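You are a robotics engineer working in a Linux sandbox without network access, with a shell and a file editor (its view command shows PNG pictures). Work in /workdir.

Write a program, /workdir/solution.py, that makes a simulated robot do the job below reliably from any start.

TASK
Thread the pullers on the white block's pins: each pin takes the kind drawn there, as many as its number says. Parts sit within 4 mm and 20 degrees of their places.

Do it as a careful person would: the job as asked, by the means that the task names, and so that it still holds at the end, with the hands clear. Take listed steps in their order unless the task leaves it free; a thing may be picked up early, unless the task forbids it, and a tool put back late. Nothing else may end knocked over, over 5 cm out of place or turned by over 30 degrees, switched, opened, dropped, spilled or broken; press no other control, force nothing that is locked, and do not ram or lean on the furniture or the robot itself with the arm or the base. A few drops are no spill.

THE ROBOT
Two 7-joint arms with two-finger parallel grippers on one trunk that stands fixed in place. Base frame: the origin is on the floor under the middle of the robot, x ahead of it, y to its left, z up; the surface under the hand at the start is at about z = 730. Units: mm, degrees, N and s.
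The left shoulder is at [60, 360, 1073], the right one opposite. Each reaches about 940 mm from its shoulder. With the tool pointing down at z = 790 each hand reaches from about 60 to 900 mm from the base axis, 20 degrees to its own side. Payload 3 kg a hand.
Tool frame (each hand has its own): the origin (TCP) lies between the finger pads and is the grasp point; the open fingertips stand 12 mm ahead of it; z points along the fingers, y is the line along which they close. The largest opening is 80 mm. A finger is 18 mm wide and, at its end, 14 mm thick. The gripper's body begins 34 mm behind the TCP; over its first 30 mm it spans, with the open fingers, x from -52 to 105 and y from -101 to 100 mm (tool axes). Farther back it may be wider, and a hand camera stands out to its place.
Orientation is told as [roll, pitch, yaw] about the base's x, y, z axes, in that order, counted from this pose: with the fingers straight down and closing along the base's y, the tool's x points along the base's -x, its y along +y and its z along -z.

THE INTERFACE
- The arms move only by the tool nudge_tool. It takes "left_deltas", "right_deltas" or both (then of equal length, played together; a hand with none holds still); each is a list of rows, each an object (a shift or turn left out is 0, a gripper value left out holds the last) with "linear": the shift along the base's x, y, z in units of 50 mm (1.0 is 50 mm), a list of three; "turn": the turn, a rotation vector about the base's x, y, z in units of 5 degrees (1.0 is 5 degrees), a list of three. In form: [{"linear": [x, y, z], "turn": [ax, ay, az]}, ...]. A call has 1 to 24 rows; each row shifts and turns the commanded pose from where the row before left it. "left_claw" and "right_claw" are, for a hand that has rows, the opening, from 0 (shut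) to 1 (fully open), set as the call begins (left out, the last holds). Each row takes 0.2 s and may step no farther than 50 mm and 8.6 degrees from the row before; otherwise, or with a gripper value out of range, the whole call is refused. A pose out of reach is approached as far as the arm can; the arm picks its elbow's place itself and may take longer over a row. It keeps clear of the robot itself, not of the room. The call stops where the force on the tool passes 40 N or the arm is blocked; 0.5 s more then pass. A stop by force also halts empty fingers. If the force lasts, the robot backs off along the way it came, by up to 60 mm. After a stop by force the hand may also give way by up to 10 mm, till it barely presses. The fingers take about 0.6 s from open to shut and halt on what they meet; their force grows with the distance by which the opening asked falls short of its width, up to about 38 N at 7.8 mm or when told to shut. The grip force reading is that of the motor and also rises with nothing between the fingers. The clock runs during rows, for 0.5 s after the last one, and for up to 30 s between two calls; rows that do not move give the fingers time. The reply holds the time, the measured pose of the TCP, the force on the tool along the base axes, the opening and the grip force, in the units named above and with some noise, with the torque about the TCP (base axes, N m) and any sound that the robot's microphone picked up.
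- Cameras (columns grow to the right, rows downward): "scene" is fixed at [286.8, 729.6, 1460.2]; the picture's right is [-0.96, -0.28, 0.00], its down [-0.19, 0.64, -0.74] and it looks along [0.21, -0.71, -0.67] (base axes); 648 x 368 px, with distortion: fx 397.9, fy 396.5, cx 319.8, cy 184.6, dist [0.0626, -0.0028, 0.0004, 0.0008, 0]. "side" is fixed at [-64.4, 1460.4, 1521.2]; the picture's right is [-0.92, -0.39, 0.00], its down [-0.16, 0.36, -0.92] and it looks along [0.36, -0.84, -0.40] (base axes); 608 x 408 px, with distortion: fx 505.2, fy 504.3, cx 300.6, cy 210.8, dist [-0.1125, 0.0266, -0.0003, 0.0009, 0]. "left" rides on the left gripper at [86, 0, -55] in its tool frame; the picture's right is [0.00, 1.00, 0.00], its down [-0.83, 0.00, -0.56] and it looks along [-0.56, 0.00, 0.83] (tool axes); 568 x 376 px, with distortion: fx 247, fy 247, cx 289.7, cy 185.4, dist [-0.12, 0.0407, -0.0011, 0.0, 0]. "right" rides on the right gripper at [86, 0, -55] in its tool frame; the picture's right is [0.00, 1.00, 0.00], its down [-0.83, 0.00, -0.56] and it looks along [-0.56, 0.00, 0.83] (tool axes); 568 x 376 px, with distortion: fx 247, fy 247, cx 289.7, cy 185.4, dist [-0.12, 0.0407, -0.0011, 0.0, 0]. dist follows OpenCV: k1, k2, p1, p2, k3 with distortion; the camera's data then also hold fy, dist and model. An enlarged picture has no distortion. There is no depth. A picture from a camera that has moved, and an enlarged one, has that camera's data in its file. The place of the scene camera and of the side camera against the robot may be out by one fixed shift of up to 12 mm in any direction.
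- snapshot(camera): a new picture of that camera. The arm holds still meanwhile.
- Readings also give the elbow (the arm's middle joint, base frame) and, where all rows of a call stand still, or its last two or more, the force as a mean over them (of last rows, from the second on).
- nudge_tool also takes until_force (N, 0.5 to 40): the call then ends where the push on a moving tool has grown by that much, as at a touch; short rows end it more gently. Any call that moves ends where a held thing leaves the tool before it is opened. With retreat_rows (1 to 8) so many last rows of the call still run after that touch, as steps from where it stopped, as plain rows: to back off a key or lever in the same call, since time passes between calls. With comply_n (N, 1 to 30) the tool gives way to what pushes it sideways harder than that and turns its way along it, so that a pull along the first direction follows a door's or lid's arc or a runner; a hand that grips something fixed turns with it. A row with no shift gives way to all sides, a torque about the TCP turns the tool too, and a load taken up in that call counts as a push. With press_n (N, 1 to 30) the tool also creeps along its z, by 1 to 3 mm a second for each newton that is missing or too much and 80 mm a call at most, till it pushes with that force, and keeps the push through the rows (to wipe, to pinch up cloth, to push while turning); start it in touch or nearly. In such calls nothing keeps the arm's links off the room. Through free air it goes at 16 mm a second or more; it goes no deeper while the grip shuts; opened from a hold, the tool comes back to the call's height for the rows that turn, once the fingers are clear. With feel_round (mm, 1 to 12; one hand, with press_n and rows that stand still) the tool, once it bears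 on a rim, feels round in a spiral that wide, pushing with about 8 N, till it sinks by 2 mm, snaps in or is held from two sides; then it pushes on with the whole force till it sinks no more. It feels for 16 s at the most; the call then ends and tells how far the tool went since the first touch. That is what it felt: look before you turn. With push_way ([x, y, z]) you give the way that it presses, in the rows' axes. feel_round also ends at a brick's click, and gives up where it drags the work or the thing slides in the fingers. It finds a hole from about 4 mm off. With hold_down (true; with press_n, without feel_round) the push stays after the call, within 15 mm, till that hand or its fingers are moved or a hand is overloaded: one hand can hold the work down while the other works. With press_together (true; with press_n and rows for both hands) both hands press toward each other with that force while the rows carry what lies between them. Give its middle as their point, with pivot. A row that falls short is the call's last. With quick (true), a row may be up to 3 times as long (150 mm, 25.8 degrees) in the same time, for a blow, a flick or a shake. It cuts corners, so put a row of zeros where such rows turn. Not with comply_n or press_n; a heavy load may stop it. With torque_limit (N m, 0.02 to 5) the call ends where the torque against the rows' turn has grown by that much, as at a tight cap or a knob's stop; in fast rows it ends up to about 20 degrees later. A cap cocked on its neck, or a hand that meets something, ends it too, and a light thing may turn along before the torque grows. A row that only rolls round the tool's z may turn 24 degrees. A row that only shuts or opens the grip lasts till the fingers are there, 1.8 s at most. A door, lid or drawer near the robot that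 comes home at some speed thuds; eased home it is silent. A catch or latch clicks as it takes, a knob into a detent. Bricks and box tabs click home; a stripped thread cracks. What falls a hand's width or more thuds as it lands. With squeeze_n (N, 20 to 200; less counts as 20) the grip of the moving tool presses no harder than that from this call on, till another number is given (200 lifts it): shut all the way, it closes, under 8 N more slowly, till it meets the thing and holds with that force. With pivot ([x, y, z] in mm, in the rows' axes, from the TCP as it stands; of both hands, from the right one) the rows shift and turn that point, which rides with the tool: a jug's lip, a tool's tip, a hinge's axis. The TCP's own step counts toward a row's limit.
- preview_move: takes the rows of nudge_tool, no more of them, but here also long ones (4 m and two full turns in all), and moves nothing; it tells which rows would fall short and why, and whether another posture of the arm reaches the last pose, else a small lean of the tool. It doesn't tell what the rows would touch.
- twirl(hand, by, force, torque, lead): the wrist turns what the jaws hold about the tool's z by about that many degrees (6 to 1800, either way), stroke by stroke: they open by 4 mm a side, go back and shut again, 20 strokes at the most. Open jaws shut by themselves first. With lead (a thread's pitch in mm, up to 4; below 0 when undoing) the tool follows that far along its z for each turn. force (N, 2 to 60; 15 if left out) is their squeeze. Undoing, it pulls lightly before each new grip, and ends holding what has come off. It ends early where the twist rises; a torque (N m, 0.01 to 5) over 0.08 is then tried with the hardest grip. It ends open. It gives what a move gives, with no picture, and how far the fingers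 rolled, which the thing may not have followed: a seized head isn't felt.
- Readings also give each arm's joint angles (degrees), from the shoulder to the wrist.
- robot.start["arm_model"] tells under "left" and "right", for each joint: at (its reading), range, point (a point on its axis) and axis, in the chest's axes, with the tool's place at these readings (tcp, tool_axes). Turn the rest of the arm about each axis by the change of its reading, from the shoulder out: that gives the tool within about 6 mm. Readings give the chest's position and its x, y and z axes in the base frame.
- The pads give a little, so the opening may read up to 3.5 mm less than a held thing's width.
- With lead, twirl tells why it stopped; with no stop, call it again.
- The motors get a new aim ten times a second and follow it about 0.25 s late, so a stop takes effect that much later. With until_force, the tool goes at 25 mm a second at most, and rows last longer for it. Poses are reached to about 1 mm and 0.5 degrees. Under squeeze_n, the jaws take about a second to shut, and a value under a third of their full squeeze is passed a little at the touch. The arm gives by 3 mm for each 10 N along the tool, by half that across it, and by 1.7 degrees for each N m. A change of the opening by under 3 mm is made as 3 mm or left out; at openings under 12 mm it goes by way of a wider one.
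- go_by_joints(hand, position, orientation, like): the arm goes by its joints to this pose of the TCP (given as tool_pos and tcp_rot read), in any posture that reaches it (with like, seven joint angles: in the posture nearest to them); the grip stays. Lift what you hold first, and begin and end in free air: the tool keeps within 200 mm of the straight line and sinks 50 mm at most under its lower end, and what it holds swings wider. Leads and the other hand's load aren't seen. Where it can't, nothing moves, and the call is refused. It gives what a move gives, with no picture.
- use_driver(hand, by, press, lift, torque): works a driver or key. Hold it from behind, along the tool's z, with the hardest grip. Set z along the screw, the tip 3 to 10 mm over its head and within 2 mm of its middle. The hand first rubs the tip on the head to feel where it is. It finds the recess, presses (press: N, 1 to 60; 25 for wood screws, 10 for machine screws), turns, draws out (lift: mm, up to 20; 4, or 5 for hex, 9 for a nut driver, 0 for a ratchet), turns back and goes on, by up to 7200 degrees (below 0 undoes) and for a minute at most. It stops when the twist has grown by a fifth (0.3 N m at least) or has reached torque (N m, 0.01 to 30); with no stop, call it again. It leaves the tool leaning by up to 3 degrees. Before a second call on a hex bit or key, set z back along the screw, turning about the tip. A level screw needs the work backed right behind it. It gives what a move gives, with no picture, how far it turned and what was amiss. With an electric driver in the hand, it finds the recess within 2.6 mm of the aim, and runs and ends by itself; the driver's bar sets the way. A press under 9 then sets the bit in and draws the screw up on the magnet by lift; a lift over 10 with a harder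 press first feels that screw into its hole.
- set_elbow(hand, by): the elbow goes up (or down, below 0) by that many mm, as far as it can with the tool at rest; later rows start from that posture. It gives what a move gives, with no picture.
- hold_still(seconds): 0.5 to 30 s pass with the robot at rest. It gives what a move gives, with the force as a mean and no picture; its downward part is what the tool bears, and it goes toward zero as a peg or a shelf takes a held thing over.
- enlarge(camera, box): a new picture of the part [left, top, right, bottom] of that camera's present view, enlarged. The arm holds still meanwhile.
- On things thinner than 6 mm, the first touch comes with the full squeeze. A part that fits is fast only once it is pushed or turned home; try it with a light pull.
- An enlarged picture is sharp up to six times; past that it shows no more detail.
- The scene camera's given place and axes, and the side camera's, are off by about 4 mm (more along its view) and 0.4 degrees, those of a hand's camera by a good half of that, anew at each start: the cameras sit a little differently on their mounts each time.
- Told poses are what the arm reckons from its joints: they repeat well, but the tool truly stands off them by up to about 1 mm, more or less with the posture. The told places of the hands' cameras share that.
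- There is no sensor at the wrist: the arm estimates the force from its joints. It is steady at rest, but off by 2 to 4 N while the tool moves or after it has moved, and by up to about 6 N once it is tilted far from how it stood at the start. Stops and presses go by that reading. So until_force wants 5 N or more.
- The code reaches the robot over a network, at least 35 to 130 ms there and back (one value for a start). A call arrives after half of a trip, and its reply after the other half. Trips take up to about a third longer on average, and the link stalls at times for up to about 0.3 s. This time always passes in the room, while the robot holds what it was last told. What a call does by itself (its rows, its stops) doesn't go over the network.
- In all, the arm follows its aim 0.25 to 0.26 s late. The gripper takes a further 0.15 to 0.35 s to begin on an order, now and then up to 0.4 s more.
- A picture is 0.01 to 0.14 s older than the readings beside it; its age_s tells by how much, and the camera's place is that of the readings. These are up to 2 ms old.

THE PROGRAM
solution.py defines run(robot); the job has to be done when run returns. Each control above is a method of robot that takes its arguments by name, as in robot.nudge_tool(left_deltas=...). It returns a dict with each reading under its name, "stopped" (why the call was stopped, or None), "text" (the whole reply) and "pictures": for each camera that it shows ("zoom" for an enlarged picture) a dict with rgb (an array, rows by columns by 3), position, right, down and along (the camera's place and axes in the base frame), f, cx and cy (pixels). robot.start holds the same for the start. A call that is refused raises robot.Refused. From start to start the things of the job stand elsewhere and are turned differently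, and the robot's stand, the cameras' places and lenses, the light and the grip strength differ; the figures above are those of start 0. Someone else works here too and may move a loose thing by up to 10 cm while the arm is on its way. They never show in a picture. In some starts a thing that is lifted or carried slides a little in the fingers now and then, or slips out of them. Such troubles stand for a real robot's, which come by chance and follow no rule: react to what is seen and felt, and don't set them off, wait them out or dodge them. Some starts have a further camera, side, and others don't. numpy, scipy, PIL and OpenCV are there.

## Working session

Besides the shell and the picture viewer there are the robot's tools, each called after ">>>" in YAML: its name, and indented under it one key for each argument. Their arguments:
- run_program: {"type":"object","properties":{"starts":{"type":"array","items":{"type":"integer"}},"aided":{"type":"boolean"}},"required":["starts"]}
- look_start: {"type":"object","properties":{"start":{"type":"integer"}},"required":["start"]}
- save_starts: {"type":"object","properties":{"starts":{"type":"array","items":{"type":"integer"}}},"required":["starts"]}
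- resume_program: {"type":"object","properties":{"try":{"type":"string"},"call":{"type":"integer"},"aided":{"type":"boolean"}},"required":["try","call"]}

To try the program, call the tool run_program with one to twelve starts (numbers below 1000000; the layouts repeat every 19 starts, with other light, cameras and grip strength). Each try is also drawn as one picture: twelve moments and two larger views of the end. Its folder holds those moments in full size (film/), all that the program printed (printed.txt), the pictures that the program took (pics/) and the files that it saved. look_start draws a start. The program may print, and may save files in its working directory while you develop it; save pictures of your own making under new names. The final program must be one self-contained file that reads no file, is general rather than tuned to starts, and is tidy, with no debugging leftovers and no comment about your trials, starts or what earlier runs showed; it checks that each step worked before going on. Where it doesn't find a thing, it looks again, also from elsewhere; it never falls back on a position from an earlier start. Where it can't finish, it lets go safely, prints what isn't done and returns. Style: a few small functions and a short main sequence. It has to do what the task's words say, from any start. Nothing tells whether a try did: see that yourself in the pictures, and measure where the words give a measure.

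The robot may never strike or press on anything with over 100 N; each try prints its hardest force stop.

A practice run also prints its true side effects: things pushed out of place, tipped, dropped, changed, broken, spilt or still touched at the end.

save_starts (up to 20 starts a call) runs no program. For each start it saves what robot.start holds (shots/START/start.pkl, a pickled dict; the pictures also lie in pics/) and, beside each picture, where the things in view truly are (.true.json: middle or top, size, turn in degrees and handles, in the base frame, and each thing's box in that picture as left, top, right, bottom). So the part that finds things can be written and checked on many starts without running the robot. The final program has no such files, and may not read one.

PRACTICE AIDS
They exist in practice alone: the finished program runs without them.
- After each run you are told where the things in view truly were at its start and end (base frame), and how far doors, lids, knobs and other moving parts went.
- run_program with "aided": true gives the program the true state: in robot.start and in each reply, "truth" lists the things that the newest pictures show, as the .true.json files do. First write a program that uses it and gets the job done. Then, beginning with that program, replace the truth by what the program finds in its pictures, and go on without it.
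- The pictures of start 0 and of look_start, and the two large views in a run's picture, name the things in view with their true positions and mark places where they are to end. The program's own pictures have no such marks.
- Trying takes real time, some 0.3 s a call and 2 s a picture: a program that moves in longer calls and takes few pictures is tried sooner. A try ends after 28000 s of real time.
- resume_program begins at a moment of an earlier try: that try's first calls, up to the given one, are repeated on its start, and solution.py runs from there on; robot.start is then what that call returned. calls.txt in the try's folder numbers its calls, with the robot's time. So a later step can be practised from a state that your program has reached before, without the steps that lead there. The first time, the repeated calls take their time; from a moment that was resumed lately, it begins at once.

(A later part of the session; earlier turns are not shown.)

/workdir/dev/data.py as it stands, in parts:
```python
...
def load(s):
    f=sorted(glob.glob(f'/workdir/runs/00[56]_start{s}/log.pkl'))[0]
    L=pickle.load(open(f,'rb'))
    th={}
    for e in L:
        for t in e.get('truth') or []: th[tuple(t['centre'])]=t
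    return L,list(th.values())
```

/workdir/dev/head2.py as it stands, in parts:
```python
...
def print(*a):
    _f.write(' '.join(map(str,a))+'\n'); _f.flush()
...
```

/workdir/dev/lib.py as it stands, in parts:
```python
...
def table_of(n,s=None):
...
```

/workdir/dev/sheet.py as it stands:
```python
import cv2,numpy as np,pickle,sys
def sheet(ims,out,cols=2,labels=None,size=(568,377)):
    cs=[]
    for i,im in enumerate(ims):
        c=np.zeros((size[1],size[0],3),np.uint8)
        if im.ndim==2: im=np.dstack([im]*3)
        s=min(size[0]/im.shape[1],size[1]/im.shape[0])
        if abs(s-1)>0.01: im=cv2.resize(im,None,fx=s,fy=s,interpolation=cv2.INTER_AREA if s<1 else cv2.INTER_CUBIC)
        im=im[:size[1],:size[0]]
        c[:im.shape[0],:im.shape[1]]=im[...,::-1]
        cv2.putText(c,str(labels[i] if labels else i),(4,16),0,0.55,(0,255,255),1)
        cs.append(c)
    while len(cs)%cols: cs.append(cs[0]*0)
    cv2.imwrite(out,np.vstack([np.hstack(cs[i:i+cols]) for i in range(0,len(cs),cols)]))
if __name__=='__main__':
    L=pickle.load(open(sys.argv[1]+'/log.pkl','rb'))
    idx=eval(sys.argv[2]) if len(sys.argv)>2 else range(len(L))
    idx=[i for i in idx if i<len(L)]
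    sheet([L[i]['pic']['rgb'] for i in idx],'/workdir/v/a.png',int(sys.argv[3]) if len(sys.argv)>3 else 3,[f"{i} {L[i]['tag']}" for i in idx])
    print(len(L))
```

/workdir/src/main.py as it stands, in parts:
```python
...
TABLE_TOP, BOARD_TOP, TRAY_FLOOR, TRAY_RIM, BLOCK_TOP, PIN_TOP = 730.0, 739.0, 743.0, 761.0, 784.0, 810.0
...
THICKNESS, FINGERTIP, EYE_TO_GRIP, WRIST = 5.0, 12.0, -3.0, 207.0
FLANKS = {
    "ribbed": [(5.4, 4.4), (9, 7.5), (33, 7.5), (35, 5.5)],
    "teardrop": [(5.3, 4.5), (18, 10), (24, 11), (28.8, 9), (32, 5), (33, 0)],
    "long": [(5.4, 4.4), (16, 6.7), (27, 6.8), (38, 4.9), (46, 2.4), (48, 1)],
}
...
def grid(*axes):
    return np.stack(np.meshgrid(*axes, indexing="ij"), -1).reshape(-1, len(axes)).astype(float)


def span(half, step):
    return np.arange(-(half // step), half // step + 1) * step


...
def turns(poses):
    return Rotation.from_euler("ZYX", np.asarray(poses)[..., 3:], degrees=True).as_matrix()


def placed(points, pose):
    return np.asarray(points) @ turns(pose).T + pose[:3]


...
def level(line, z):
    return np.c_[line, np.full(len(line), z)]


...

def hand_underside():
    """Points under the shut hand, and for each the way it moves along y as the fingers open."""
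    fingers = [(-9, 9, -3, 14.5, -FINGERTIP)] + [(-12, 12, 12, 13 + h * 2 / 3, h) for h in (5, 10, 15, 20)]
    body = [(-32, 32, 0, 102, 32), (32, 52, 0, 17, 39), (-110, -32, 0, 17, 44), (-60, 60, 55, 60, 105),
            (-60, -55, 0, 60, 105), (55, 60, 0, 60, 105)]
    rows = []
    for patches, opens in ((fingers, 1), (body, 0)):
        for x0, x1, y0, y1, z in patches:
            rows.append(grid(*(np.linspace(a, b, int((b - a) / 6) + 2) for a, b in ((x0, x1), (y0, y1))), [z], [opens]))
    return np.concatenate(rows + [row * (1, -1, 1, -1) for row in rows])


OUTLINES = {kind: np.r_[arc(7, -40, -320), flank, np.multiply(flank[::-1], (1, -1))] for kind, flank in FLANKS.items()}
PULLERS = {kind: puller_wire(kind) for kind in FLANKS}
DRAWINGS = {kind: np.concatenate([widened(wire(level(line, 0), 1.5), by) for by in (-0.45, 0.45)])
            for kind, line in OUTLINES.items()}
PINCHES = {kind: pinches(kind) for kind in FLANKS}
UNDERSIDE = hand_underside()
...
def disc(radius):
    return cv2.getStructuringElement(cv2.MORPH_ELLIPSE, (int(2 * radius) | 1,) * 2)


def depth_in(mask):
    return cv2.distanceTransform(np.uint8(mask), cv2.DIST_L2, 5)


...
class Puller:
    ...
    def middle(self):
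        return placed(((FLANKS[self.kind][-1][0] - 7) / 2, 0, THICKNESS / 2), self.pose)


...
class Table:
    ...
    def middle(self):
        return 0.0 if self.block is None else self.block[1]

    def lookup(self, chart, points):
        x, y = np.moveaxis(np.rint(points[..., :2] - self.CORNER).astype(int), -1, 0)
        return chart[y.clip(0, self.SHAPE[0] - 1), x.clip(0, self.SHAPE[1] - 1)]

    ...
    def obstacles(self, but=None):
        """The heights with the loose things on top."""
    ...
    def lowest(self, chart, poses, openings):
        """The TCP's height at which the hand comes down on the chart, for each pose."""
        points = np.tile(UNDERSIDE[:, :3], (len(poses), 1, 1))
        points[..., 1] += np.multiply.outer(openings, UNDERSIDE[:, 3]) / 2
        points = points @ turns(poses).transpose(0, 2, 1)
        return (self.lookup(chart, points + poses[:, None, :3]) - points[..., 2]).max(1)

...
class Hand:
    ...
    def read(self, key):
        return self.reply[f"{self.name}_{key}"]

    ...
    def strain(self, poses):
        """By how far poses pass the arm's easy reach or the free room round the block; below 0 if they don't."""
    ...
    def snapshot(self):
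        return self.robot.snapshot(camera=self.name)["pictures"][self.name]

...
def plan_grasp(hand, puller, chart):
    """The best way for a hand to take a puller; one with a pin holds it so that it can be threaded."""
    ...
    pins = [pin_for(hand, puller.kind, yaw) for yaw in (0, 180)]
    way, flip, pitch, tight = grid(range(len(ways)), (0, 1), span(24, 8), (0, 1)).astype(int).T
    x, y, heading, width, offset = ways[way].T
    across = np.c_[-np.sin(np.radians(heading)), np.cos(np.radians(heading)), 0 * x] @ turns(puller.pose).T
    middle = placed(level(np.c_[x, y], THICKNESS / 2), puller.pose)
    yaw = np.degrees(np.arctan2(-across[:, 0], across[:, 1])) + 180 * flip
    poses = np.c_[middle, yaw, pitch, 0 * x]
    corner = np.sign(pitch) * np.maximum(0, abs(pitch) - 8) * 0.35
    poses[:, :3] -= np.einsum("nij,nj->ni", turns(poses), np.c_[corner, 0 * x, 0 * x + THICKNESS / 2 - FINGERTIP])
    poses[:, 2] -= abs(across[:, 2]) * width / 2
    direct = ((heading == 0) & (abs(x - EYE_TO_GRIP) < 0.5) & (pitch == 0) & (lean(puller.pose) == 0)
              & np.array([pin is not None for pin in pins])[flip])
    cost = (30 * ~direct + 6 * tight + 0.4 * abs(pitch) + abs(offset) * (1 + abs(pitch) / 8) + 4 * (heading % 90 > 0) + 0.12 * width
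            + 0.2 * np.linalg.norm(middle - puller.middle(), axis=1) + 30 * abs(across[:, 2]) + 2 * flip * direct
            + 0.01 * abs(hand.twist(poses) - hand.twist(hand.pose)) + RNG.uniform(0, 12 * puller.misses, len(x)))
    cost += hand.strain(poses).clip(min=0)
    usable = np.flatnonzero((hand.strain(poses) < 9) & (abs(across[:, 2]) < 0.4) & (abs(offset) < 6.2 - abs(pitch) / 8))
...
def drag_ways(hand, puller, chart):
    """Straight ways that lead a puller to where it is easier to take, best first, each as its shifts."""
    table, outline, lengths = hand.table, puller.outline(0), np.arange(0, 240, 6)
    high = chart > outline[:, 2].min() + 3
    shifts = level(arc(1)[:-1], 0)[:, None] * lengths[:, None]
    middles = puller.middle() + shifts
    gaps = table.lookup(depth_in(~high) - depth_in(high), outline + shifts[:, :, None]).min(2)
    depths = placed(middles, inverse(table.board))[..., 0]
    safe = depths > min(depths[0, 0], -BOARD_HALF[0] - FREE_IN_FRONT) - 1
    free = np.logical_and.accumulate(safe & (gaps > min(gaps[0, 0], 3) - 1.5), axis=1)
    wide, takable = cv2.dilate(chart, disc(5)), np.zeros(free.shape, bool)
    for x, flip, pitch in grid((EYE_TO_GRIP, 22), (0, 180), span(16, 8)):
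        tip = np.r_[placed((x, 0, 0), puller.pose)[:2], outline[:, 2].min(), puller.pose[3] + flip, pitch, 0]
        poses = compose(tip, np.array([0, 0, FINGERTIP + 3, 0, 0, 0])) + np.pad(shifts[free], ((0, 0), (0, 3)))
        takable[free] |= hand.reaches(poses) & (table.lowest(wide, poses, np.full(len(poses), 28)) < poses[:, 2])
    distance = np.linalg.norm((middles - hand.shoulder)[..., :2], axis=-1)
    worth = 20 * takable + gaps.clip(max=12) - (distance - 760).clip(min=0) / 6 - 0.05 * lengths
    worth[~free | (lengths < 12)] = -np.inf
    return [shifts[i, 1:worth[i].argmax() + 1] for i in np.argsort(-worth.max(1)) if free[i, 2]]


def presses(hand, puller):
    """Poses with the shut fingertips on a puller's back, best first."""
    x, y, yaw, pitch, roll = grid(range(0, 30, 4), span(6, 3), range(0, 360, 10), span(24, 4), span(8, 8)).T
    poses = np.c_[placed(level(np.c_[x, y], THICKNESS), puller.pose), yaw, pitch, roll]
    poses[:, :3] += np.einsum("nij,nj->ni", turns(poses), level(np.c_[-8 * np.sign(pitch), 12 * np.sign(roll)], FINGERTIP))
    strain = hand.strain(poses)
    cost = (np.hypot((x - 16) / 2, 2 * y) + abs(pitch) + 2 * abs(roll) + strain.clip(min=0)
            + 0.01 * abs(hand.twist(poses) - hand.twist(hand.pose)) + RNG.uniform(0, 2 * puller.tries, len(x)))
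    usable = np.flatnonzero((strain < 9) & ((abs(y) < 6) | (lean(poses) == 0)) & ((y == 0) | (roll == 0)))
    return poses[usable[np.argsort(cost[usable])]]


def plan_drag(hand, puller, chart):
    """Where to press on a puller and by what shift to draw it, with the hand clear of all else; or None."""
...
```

```bash
cd /workdir && sed -n 315,326p runs/016_start15/calls.txt | cut -c1-400; cat dev/lib.py; cat dev/dbg.py
```

```text
315 485.2 s nudge_tool
316 486.1 s set_elbow
317 486.2 s enlarge
318 488.7 s nudge_tool
319 488.8 s enlarge
320 489.7 s nudge_tool
321 490.5 s nudge_tool
322 491.3 s nudge_tool
323 493.5 s nudge_tool
324 494.9 s nudge_tool
325 496.0 s nudge_tool
326 497.4 s nudge_tool
import sys,pickle,glob,re,cv2,numpy as np
sys.path[:0]=['/workdir/src','/workdir/dev']
import main as M
from main import *
from sheet import sheet
M.dbg=lambda *a:None; M.keep=lambda *a,**k:None
np.set_printoptions(precision=2,suppress=True,linewidth=170)
def folder(n,s=None):
    return sorted(glob.glob(f'/workdir/runs/{int(n):03d}_start{"*" if s is None else s}'))[0]
class Pic(dict):
    def __missing__(p,k):
        if k!='rgb': raise KeyError(k)
        p[k]=cv2.imread(p['file'])[...,::-1].copy(); return p[k]
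def log(n,s=None):
    f=folder(n,s); L=pickle.load(open(f+'/log.pkl','rb'))
    files=sorted([x for x in glob.glob(f+'/pics/*.png') if '/000_' not in x],key=lambda x:int(x.split('/')[-1].split('_')[0]))
    for e in L:
        e['views']=[(v[0] if 'rgb' in v[0] else Pic(v[0],file=files[v[0]['n']]),*v[1:]) for v in e['views']]
    return L
def show(n,s,idx,out='/workdir/v/a.png',cols=4,size=(380,380),raw=False):
    L=log(n,s); ims=[]; lab=[]
    for i in idx:
        e=L[i]
        for a in e['views']:
            v=View(*a); im=v.rgb
            if raw: im=a[0]['rgb']
            elif e['kind'] and e['pose'] is not None: im=draw(v,PULLERS[e['kind']],compose(e['hand'],e['pose']) if 'hand' in e else e['pose'])
            ims.append(im); lab.append(f"{s}:{i} {e['tag']}")
    if out: sheet(ims,out,cols,lab,size=size)
    return ims,lab
def draw(v,edges,pose,im=None,col=(255,0,0),k=1,r=12):
    if im is None: im=cv2.resize(v.rgb,None,fx=k,fy=k,interpolation=cv2.INTER_CUBIC)
    e=edges[edges[:,6]==0] if edges.shape[1]>6 else edges
    for x,y in (v.cells(placed(e[:,:3],pose))+.5)*k-.5:
        if abs(x)<1e4 and abs(y)<1e4: cv2.circle(im,(int(x*16),int(y*16)),r,col,-1,cv2.LINE_AA,4)
    return im
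def table_of(n,s=None):
    d=pickle.load(open(folder(n,s)+'/table.pkl','rb'))
    t=Table()
    t.block,t.board,t.card=d['block'],d['board'],d['card']
    t.clutter=np.unpackbits(d['clutter']).reshape(Table.SHAPE)
    F=lambda C,p:C(**{k:v for k,v in p.items() if k in C.__dataclass_fields__}); t.pins=[F(Pin,p) for p in d['pins']]; t.pullers=[F(Puller,p) for p in d['pullers']]
    t.redraw()
    class R: start=d['start']
    hands=[Hand(R,n,t) for n in('left','right')]
    for h,e in zip(hands,d['errors']): h.error=e
    hands[0].other,hands[1].other=hands[::-1]
    return t,hands
import pickle as _pickle, traceback as _tb, time as _time
_LOG=[]; _OUT=[]; _N=[0,0.,0]; _CAP=[2400]; _TRUTH=[[]]; _ELB=[1e9,-1e9]
class _TimeUp(BaseException): pass
def _fmt(a):
    if isinstance(a,np.ndarray): return '['+' '.join(f'{x:.1f}' for x in a.ravel())+']'
    if isinstance(a,(float,np.floating)): return f'{a:.2f}'
    return str(a)
def dbg(*a):
    if _OUT: _OUT[0].write(f'{_N[0]:4d} {_N[1]:6.1f} '+' '.join(map(_fmt,a))+'\n'); _OUT[0].flush()
def keep(tag,views,kind=None,pose=None,**more):
    if not _OUT: return
    dbg(f'  #{len(_LOG)} {tag}',kind,pose,*[x for k,v in more.items() if k!='hand' for x in (k,v)])
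    _LOG.append(dict(tag=tag,kind=kind,pose=None if pose is None else np.array(pose),call=_N[0],views=[({k:x for k,x in v.args[0].items() if k!='rgb'},*v.args[1:]) for v in views],**more))
def dump(table,hands):
    import os
    if not os.path.exists('table.pkl'):
        st=dict(hands[0].robot.start); st['pictures']={k:st['pictures'][k] for k in('left','right')}
        _pickle.dump(dict(block=table.block,board=table.board,card=table.card,clutter=np.packbits(table.clutter),pins=[dict(vars(p)) for p in table.pins],pullers=[dict(vars(p)) for p in table.pullers],errors=[h.error for h in hands],start=st),open('table.pkl','wb'))
def truth_near(hand):
    t=_TRUTH[0]
    if isinstance(t,dict): t=t.get('things',[])
    if not t: return ''
    try:
        e=min(t,key=lambda e:np.linalg.norm(np.array(e.get('centre',(0,0,0)))-hand.pose[:3]))
        return f"truth {e['name'][:4]} {_fmt(placed(np.array(e['centre'],float),inverse(hand.pose)))} yaw {wrapped(e.get('yaw',0)-hand.pose[3]):.1f} tilt {e.get('tilt')}"
    except Exception as x: return repr(x)
class _Spy:
    def __init__(s,robot): s._r=robot; s.start=robot.start; s.Refused=robot.Refused
    def __getattr__(s,name):
        def call(**kw):
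            _N[0]+=1
            if _N[1]>_CAP[0]: raise _TimeUp()
            r=getattr(s._r,name)(**kw); _N[1]=r.get('time_s',_N[1])
            if r.get('truth'): _TRUTH[0]=r['truth']
            if 'right_elbow' in r: _ELB[0]=min(_ELB[0],r['right_elbow'][1]); _ELB[1]=max(_ELB[1],r['left_elbow'][1])
            for p in (r.get('pictures') or {}).values(): p['n']=_N[2]; _N[2]+=1
            odd=[l for l in r['text'].split('\n') if any(w in l for w in('reach','sound','hear','thud','left the','leaves','blocked','limit','slip','slid')) and 'every row' not in l]
            if odd:
                h='left' if 'left_deltas' in kw or kw.get('hand')=='left' else 'right'
                dbg('    !',name,' | '.join(odd)[:200],r.get(h+'_tool_pos'),r.get(h+'_tcp_rot'),r.get(h+'_joint angles'))
            return r
        return call
_run=run
def run(robot):
    _OUT.append(open('out.txt','w'))
    try: _run(_Spy(robot))
    except _TimeUp: dbg('TIME UP')
    except Exception:
        dbg(_tb.format_exc()); raise
    finally:
        dbg('cpu',_time.process_time(),'elbows',*_ELB); _pickle.dump(_LOG,open('log.pkl','wb'))
```

```bash
cd /workdir && cp solution.py /tmp/sol_dev.py && cat > solution.py <<'E'
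import numpy as np
def run(robot):
    r=robot.start
    print(r['text'][:900])
    for i in range(8):
        r=robot.nudge_tool(left_deltas=[{"linear":[0,0,-0.1]}], until_force=15)
        print(i,r['left_tool_pos'],r['left_tcp_rot'],r['left_force'],r['left_moment'],r['left_joint angles'],r['stopped'])
        if r['stopped']: break
    robot.snapshot(camera='scene')
    robot.snapshot(camera='left')
    try: robot.snapshot(camera='side')
    except Exception as e: print(e)
E
```

```text
(no output)
```

>>> resume_program:
  try: "runs/016_start15"
  call: 322
  aided: true

```text
start 15: the program ran to its end; ended at 499 s after 11 calls; force stops 0; side effects: count block is still touched; picture: runs/017_start15/film.png
truly, at the start (base frame, mm): ribbed bag puller middle [880.0, 367.0, 732.0], turned -114.0 degrees; ribbed bag puller middle [542.0, 150.0, 741.0], turned 32.0 degrees; ribbed bag puller middle [555.0, -56.0, 741.0], turned 47.0 degrees; ribbed bag puller middle [527.0, 252.0, 745.0], turned -139.0 degrees; ribbed bag puller middle [482.0, -130.0, 739.0], turned 114.0 degrees; ribbed bag puller middle [857.0, -344.0, 732.0], turned -129.0 degrees; ribbed bag puller middle [828.0, 111.0, 740.0], turned -51.0 degrees; ribbed bag puller middle [788.0, -362.0, 745.0], turned 179.0 degrees; teardrop bag puller middle [584.0, 384.0, 745.0], turned 49.0 degrees; teardrop bag puller middle [571.0, -199.0, 745.0], turned -97.0 degrees; teardrop bag puller middle [856.0, -202.0, 732.0], turned -169.0 degrees; teardrop bag puller middle [539.0, 72.0, 741.0], turned -55.0 degrees; teardrop bag puller middle [478.0, 404.0, 732.0], turned 99.0 degrees; teardrop bag puller middle [646.0, 296.0, 745.0], turned -167.0 degrees; long bag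 puller middle [777.0, -229.0, 745.0], turned 82.0 degrees; long bag puller middle [582.0, -321.0, 745.0], turned 84.0 degrees
truly, at the end (base frame, mm): ribbed bag puller middle [880.0, 367.0, 732.0], turned -114.0 degrees; ribbed bag puller middle [633.0, 120.0, 786.0], turned -90.0 degrees; ribbed bag puller middle [633.0, 28.0, 786.0], turned -90.0 degrees; ribbed bag puller middle [527.0, 252.0, 745.0], turned -139.0 degrees; ribbed bag puller middle [633.0, -64.0, 796.0], turned -90.0 degrees; ribbed bag puller middle [632.0, -64.0, 791.0], turned -90.0 degrees; ribbed bag puller middle [839.0, 116.0, 732.0], turned -49.0 degrees; ribbed bag puller middle [632.0, -64.0, 786.0], turned -89.0 degrees; teardrop bag puller middle [584.0, 384.0, 745.0], turned 49.0 degrees; teardrop bag puller middle [571.0, -199.0, 745.0], turned -97.0 degrees; teardrop bag puller middle [856.0, -202.0, 732.0], turned -169.0 degrees; teardrop bag puller middle [539.0, 72.0, 741.0], turned -55.0 degrees; teardrop bag puller middle [478.0, 404.0, 732.0], turned 99.0 degrees; teardrop bag puller middle [646.0, 296.0, 745.0], turned -167.0 degrees; long bag puller middle [777.0, -229.0, 745.0], turned 82.0 degrees; long bag puller middle [582.0, -321.0, 745.0], turned 84.0 degrees
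time_s: 491.3
left_tool_pos: [851.6, 114.9, 793.5]
left_tcp_rot: [-8.0, 23.7, 170.1]
left_force: [-2.5, 0.7, -0.3]
left_moment: [-0.03, -0.26, 0.0]
left_finger_gap: 0.0
left_finger_force: 17.0
left_joint angles: [16.0, 65.2, 3.0, 63.5, -26.4, 31.3, -151.2]
left_elbow: [368.1, 267.1, 1130.9]
right_tool_pos: [458.9, -423.7, 1053.8]
right_tcp_rot: [-0.3, 0.3, -0.2]
right_force: [1.3, -0.6, -3.5]
right_moment: [0.04, -0.07, -0.16]
right_finger_gap: 25.0
right_finger_force: 0.2
right_joint angles: [14.4, -25.7, -22.2, 145.7, -11.4, 59.1, 0.4]
right_elbow: [2.1, -407.0, 1391.0]
left joints allow a turn about the tool's z of: [60.0, -300.0]
chest position: [-0.0, 0.1, 1073.1]
chest axes: [[1.0, 0.0, 0.0], [0.0, 1.0, 0.0], [0.0, 0.0, 1.0]]
0 [851.9, 114.9, 789.0] [-8.0, 24.1, 169.7] [-1.8, 0.8, -1.1] [-0.05, -0.14, 0.04] [16.1, 65.7, 2.8, 63.4, -26.7, 30.3, -151.2] None
1 [851.2, 114.7, 783.6] [-8.0, 24.1, 169.7] [-2.3, 0.4, -1.3] [0.11, -0.12, 0.08] [16.1, 66.3, 2.7, 63.2, -26.8, 30.1, -151.0] None
2 [851.3, 114.6, 779.0] [-8.0, 24.1, 169.7] [-1.5, 0.9, -0.7] [-0.12, 0.0, 0.1] [16.2, 66.9, 2.7, 62.6, -26.8, 30.0, -150.9] None
3 [851.5, 114.5, 774.1] [-8.0, 24.1, 169.7] [-0.8, 1.2, -0.4] [-0.09, 0.07, 0.1] [16.2, 67.7, 2.6, 62.0, -26.9, 29.8, -150.8] None
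4 [851.4, 114.6, 768.8] [-8.0, 24.1, 169.7] [-1.2, 0.4, -0.6] [0.03, -0.1, -0.04] [16.2, 68.4, 2.6, 61.5, -26.9, 29.6, -150.8] None
5 [851.2, 114.4, 765.7] [-7.9, 23.9, 169.6] [-2.6, 0.8, 4.0] [0.05, 0.18, -0.01] [16.1, 68.9, 2.8, 61.0, -26.8, 29.8, -151.1] None
6 [851.0, 113.9, 765.2] [-7.6, 23.5, 169.7] [-3.9, 0.5, 10.1] [0.03, 0.54, 0.03] [15.8, 69.1, 3.3, 60.6, -26.5, 30.3, -151.6] None
7 [850.9, 113.7, 764.7] [-7.2, 23.2, 169.7] [-6.4, 1.6, 15.7] [-0.06, 0.83, -0.05] [15.5, 69.4, 3.8, 60.1, -26.3, 30.7, -152.2] None
```

```bash
cd /workdir && cp /tmp/sol_dev.py solution.py; ls runs/017_start15/pics runs/017_start15/film
```

```text
runs/017_start15/film:
00_0s.png
01_25s.png
02_49s.png
03_80s.png
04_106s.png
05_140s.png
06_176s.png
07_220s.png
08_275s.png
09_362s.png
10_447s.png
11_499s.png

runs/017_start15/pics:
376_scene.json
376_scene.png
377_left.json
377_left.png
378_side.json
378_side.png
```

```bash
cd /workdir && python3 -c "
import cv2
a=cv2.imread('runs/017_start15/pics/376_scene.png'); b=cv2.imread('runs/017_start15/pics/378_side.png')
import json,numpy as np
def crop(im,js):
    d=json.load(open(js)); d=d.get('camera',d) if isinstance(d.get('camera',None),dict) else d
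    p=np.array([820,114,790])-np.array(d['position']); x=p@np.array(d['right'])/(p@np.array(d['along']))*d['f']+d['cx']; y=p@np.array(d['down'])/(p@np.array(d['along']))*d['f']+d['cy']
    x,y=int(x),int(y); return cv2.resize(im[y-60:y+40,x-50:x+50],None,fx=6,fy=6,interpolation=cv2.INTER_CUBIC)
cv2.imwrite('v/a.png',np.hstack([crop(a,'runs/017_start15/pics/376_scene.json'),crop(b,'runs/017_start15/pics/378_side.json')]))"
```

```text
(no output)
```

View /workdir/v/a.png

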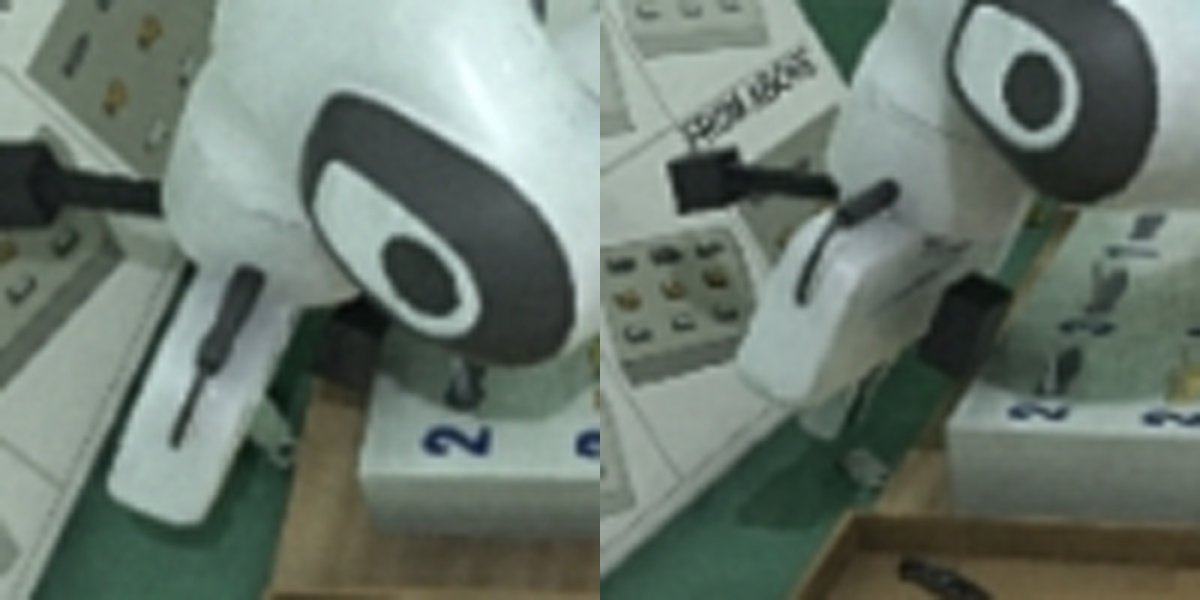

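```bash
cd /workdir && python3 - <<'E'
s=open('src/main.py').read()
old=s[s.index('def hand_underside():'):s.index('OUTLINES = {')]
new='''def hand_underside():
    """Points under and beside the shut hand, and for each the way it moves along y as the fingers open."""
    fingers = [(-9, 9, -3, 14.5, -FINGERTIP)] + [(-12, 12, 12, 13 + h * 2 / 3, h) for h in (5, 10, 15, 20)]
    body = [(-32, 32, 0, 102, 32), (32, 52, 0, 17, 39), (-110, -32, 0, 17, 44), (-60, 60, 55, 60, 105),
            (-60, -55, 0, 60, 105), (55, 60, 0, 60, 105)]
    body += [(x, x, 0, 17, z + h) for x, z in ((52, 39), (-110, 44)) for h in range(5, 40, 5)]
    body += [(-24, 24, 102, 102, h) for h in (42, 52, 62)]
    rows = []
    for patches, opens in ((fingers, 1), (body, 0)):
        for x0, x1, y0, y1, z in patches:
            sides = (np.unique(np.linspace(a, b, int((b - a) / 6) + 2)) for a, b in ((x0, x1), (y0, y1)))
            rows.append(grid(*sides, [z], [opens]))
    return np.concatenate(rows + [row * (1, -1, 1, -1) for row in rows])


'''
open('src/main.py','w').write(s.replace(old,new))
E
cat > /tmp/t1.py <<'E'
import sys; sys.path.insert(0,'/workdir/dev')
from lib import *
t,hands=table_of(16,15)
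print(len(UNDERSIDE),t.block,t.card,t.board)
print(t.lowest(t.heights,np.array([[851.2,114.4,766,169.7,24,-8]]),np.zeros(1)))
p=min(t.pullers,key=lambda p:np.linalg.norm(p.middle()[:2]-(830,115)))
p.pose=np.array([829,127.4,730,310.5,0,0.]); p.tries=3
ch=t.obstacles(but=p)
import time
for h in hands:
    t0=time.time(); print(h.name,plan_grasp(h,p,ch),plan_drag(h,p,ch),time.time()-t0)
    c=presses(h,p); ok=c[t.lowest(cv2.dilate(ch,disc(2)),c,np.zeros(len(c)))<c[:,2]-1.5] if len(c) else c
    print(len(c),len(ok)); print(ok[:20]); print([w[-1] for w in drag_ways(h,p,ch)][:10])
E
OMP_NUM_THREADS=1 python3 /tmp/t1.py; cat dev/mc.py
```

```text
1156 [689.65  26.26   0.     0.31   0.     0.  ] [898.26  89.25   0.    -8.5    0.     0.  ] [654.64  25.84   0.     0.     0.     0.  ]
[762.98]
left None (array([852.88, 108.06, 749.01, 180.  ,  20.  ,   0.  ]), array([ 0., 12.,  0.])) 0.5408189296722412
3111 1
[[852.88 108.06 749.01 180.    20.     0.  ]]
[array([ 40.38, 150.68,   0.  ]), array([12.  , 20.78,  0.  ]), array([11.59,  3.11,  0.  ]), array([12.73, 12.73,  0.  ]), array([12.,  0.,  0.]), array([11.59, -3.11,  0.  ]), array([15.59,  9.  ,  0.  ]), array([ 12.73, -12.73,   0.  ]), array([15.59, -9.  ,  0.  ]), array([ 12.  , -20.78,   0.  ])]
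right None None 0.16657638549804688
0 0
[]
[array([ 12.42, -46.36,   0.  ]), array([ 12.  , -20.78,   0.  ]), array([ 12.73, -12.73,   0.  ]), array([11.59, -3.11,  0.  ]), array([12.,  0.,  0.]), array([15.59, -9.  ,  0.  ]), array([11.59,  3.11,  0.  ]), array([12.73, 12.73,  0.  ]), array([15.59,  9.  ,  0.  ]), array([12.  , 20.78,  0.  ])]
import sys; sys.path.insert(0,'/workdir/dev')
from lib import *
import time
def solve(t,hands,p,verbose=False):
    for k in range(6):
        chart=t.obstacles(but=p); hand=nearer(hands,p.middle()); p.tries=k+1
        g=min(filter(None,(plan_grasp(h,p,chart) for h in (hand,hand.other))),key=lambda g:g.cost,default=None)
        if g and (g.cost<=50 or k>=2 or lean(p.pose)>0): return k,g
        d=plan_drag(hand,p,chart) or plan_drag(hand.other,p,chart)
        if verbose: print(p.pose,g and g.cost,d)
        if not d: return k,g
        p.pose=shifted(p.pose,*d[1][:2])
        fl=t.lookup(t.heights,p.outline())
        if np.ptp(fl)==0: p.pose[2]=fl[0]; p.pose[4:]=0
    return 6,None
if __name__=='__main__':
    n,s,N=map(int,sys.argv[1:4])
    t,hands=table_of(n,s); t.clutter[:]=0
    if s==11: t.card=np.array([880,-36,0,0.5,0,0.]); t.redraw()
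    if s==15:
        p=Puller('ribbed',np.array([818.0,122.5,740.3,309.5,15.1,-17.3])); t.pullers=[p]; t0=time.process_time(); print(solve(t,hands,p,True)[0],time.process_time()-t0)
    rng=np.random.default_rng(s); res=[]
    while len(res)<N:
        side=rng.random()
        x=rng.uniform(60,205) if side<.6 else rng.uniform(-235,205)
        p=Puller(list(FLANKS)[rng.integers(3)],np.array([0,0,0,rng.uniform(0,360),0,0.]))
        p.pose[:2]=t.block[:2]+(x,rng.uniform(-470,470))-p.middle()[:2]
        fl=t.lookup(t.heights,p.outline())
        if np.ptp(fl)>0 or fl[0]>745: continue
        if min(np.linalg.norm((p.middle()-h.shoulder)[:2]) for h in hands)>822: continue
        p.pose[2]=fl[0]; t.pullers=[p]; m=p.middle()-t.block[:3]; yaw=p.pose[3]
        k,g=solve(t,hands,p); res.append((k,g is not None))
        if g is None: print('FAIL',p.kind,m,round(yaw),'drags',k,'ends',(p.middle()-t.block[:3])[:2])
    print(s,t.block[:2],'drags',np.bincount([k for k,_ in res]),'ok',sum(o for _,o in res),'of',N)
```

```bash
cd /workdir && grep -h -A3 "DRAG \[" runs/01[56]_start*/out.txt | grep -A3 "DRAG \[[^]]* -\?8.0\] " | grep "DRAG\|dragged" | cut -c1-170 | head -30; python3 - <<'E'
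s=open('src/main.py').read()
s=s.replace("for x, z in ((52, 39), (-110, 44))","for x, z in ((53, 39), (-110, 44))")
s=s.replace("grid(range(0, 30, 4), span(6, 3), range(0, 360, 10), span(24, 4), span(8, 8)).T","grid(range(0, 30, 4), span(6, 3), range(0, 360, 10), span(24, 4), span(16, 8)).T")
s=s.replace("""    worth = 20 * takable + gaps.clip(max=12) - (distance - 760).clip(min=0) / 6 - 0.05 * lengths
""","""    headroom = table.lookup(depth_in(chart < BLOCK_TOP), middles).clip(max=110)
    worth = 20 * takable + gaps.clip(max=12) + headroom / 10 - (distance - 760).clip(min=0) / 6 - 0.05 * lengths
""")
open('src/main.py','w').write(s)
E
OMP_NUM_THREADS=1 python3 /tmp/t1.py
```

```text
 299  463.9    DRAG [851.2 116.1 750.6 170.0 24.0 -8.0] [24.8 92.7 0.0]
 317  486.1    DRAG [850.7 115.9 751.5 170.0 24.0 -8.0] [26.4 98.5 0.0]
 330  500.6    DRAG [850.7 116.4 750.6 170.0 24.0 -8.0] [26.4 98.5 0.0]
 852 1293.9    DRAG [851.1 116.0 750.6 170.0 24.0 -8.0] [24.8 92.7 0.0]
 864 1307.9    DRAG [850.8 116.4 750.6 170.0 24.0 -8.0] [26.4 98.5 0.0]
 888 1335.2    DRAG [850.8 116.2 750.6 170.0 24.0 -8.0] [26.4 98.5 0.0]
 914 1363.9    DRAG [850.8 116.1 750.6 170.0 24.0 -8.0] [26.4 98.5 0.0]
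 872 1225.4    DRAG [728.2 -81.3 755.6 150.0 8.0 8.0] [14.0 52.2 0.0]
1156 [689.65  26.26   0.     0.31   0.     0.  ] [898.26  89.25   0.    -8.5    0.     0.  ] [654.64  25.84   0.     0.     0.     0.  ]
[767.91]
left None None 0.559349775314331
5223 0
[]
[array([ 40.38, 150.68,   0.  ]), array([12.  , 20.78,  0.  ]), array([12.73, 12.73,  0.  ]), array([11.59,  3.11,  0.  ]), array([12.,  0.,  0.]), array([15.59,  9.  ,  0.  ]), array([11.59, -3.11,  0.  ]), array([ 12.73, -12.73,   0.  ]), array([15.59, -9.  ,  0.  ]), array([ 12.  , -20.78,   0.  ])]
right None None 0.2577531337738037
0 0
[]
[array([ 12.42, -46.36,   0.  ]), array([ 12.  , -20.78,   0.  ]), array([ 12.73, -12.73,   0.  ]), array([11.59, -3.11,  0.  ]), array([15.59, -9.  ,  0.  ]), array([12.,  0.,  0.]), array([11.59,  3.11,  0.  ]), array([15.59,  9.  ,  0.  ]), array([12.73, 12.73,  0.  ]), array([12.  , 20.78,  0.  ])]
```

```bash
cd /workdir && cat > /tmp/t2.py <<'E'
import sys; sys.path.insert(0,'/workdir/dev')
from lib import *
t,hands=table_of(16,15); h=hands[0]
p=min(t.pullers,key=lambda p:np.linalg.norm(p.middle()[:2]-(830,115)))
p.pose=np.array([829,127.4,730,310.5,0,0.]); p.tries=3
ch=t.obstacles(but=p); wide=cv2.dilate(ch,disc(2))
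print(h.shoulder)
for x in (0,12,24,32):
  yaw,pitch,roll=grid(range(0,360,5),span(30,3),span(30,3)).T
  poses=np.c_[np.tile(placed((x,0,5),p.pose),(len(yaw),1)),yaw,pitch,roll]
  poses[:,:3]+=np.einsum("nij,nj->ni", turns(poses), level(np.c_[-8*np.sign(pitch),12*np.sign(roll)],FINGERTIP))
  st=h.strain(poses); k=st<17; poses=poses[k]; st=st[k]
  lo=np.concatenate([t.lowest(wide,q,np.zeros(len(q))) for q in np.array_split(poses,20)])-poses[:,2]
  ok=lo<-1.5
  print(x,len(poses),ok.sum()); o=np.argsort(st[ok])[:8]; print(np.c_[poses[ok][o],st[ok][o],lo[ok][o]])
E
OMP_NUM_THREADS=1 python3 /tmp/t2.py
```

```text
[  60.   360.1 1073.1]
0 12611 0
[]
12 10652 0
[]
24 8778 0
[]
32 7574 3
[[856.36  94.84 750.53 200.    18.     9.     2.79  -3.04]
 [856.75  94.24 750.02 200.    18.     6.     7.94  -2.61]
 [857.15  93.67 749.47 200.    18.     3.    13.52  -1.67]]
```

```bash
cd /workdir && python3 - <<'E'
s=open('src/main.py').read()
old=s[s.index('    body = [(-32, 32, 0, 102, 32)'):s.index('    rows = []\n    for patches')]
new='''    body = [(-25, 25, 0, 102, 33), (25, 52, 0, 17, 40), (-110, -25, 0, 17, 44), (-60, 60, 55, 60, 105),
            (-60, -55, 0, 60, 105), (55, 60, 0, 60, 105)]
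    for h in range(5, 40, 5):
        body += [(52, 52, 0, 17, 40 + h), (-110, -110, 0, 17, 44 + h)]
    for h in (43, 53, 63):
        body += [(-25, 25, 102, 102, h), (-28, -28, 0, 102, h), (28, 28, 0, 102, h)]
'''
s=s.replace(old,new)
s=s.replace("""    x, y, yaw, pitch, roll = grid(range(0, 30, 4), span(6, 3), range(0, 360, 10), span(24, 4), span(16, 8)).T
""","""    along = range(0, FLANKS[puller.kind][-1][0] - 2, 4)
    x, y, yaw, pitch, roll = grid(along, span(6, 3), range(0, 360, 10), span(24, 4), span(16, 8)).T
""")
open('src/main.py','w').write(s)
E
OMP_NUM_THREADS=1 python3 /tmp/t1.py; OMP_NUM_THREADS=1 python3 /tmp/t2.py; nproc
```

```text
1324 [689.65  26.26   0.     0.31   0.     0.  ] [898.26  89.25   0.    -8.5    0.     0.  ] [654.64  25.84   0.     0.     0.     0.  ]
[766.6]
left None (array([845.18,  97.76, 751.68, 150.  ,  20.  ,  16.  ]), array([ 4.66, 17.39,  0.  ])) 0.8257243633270264
5558 6
[[853.2  103.07 749.01 180.    20.     0.  ]
 [855.48 105.02 749.01 180.    20.     0.  ]
 [855.42 104.42 749.01 170.    20.     0.  ]
 [855.42 105.61 749.01 190.    20.     0.  ]
 [855.98  96.57 751.47 200.    16.    16.  ]
 [845.18  97.76 751.68 150.    20.    16.  ]]
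[array([ 40.38, 150.68,   0.  ]), array([12.  , 20.78,  0.  ]), array([12.73, 12.73,  0.  ]), array([11.59,  3.11,  0.  ]), array([12.,  0.,  0.]), array([15.59,  9.  ,  0.  ]), array([11.59, -3.11,  0.  ]), array([ 12.73, -12.73,   0.  ]), array([15.59, -9.  ,  0.  ]), array([ 12.  , -20.78,   0.  ])]
right None None 0.26041269302368164
0 0
[]
[array([ 12.42, -46.36,   0.  ]), array([ 12.  , -20.78,   0.  ]), array([ 12.73, -12.73,   0.  ]), array([11.59, -3.11,  0.  ]), array([15.59, -9.  ,  0.  ]), array([12.,  0.,  0.]), array([11.59,  3.11,  0.  ]), array([15.59,  9.  ,  0.  ]), array([12.73, 12.73,  0.  ]), array([12.  , 20.78,  0.  ])]
[  60.   360.1 1073.1]
0 12611 0
[]
12 10652 0
[]
24 8778 0
[]
32 7574 8
[[848.19  94.45 751.59 155.    21.    15.     0.81  -2.66]
 [847.21  93.88 751.15 150.    21.    12.     1.48  -1.53]
 [855.62  94.3  750.53 195.    18.     9.     1.56  -2.27]
 [856.36  94.84 750.53 200.    18.     9.     2.79  -3.96]
 [848.38  95.22 751.98 155.    21.    18.     3.38  -1.61]
 [847.45  94.62 751.59 150.    21.    15.     4.52  -3.98]
 [856.75  94.24 750.02 200.    18.     6.     7.94  -2.61]
 [857.15  93.67 749.47 200.    18.     3.    13.52  -1.67]]
2
```

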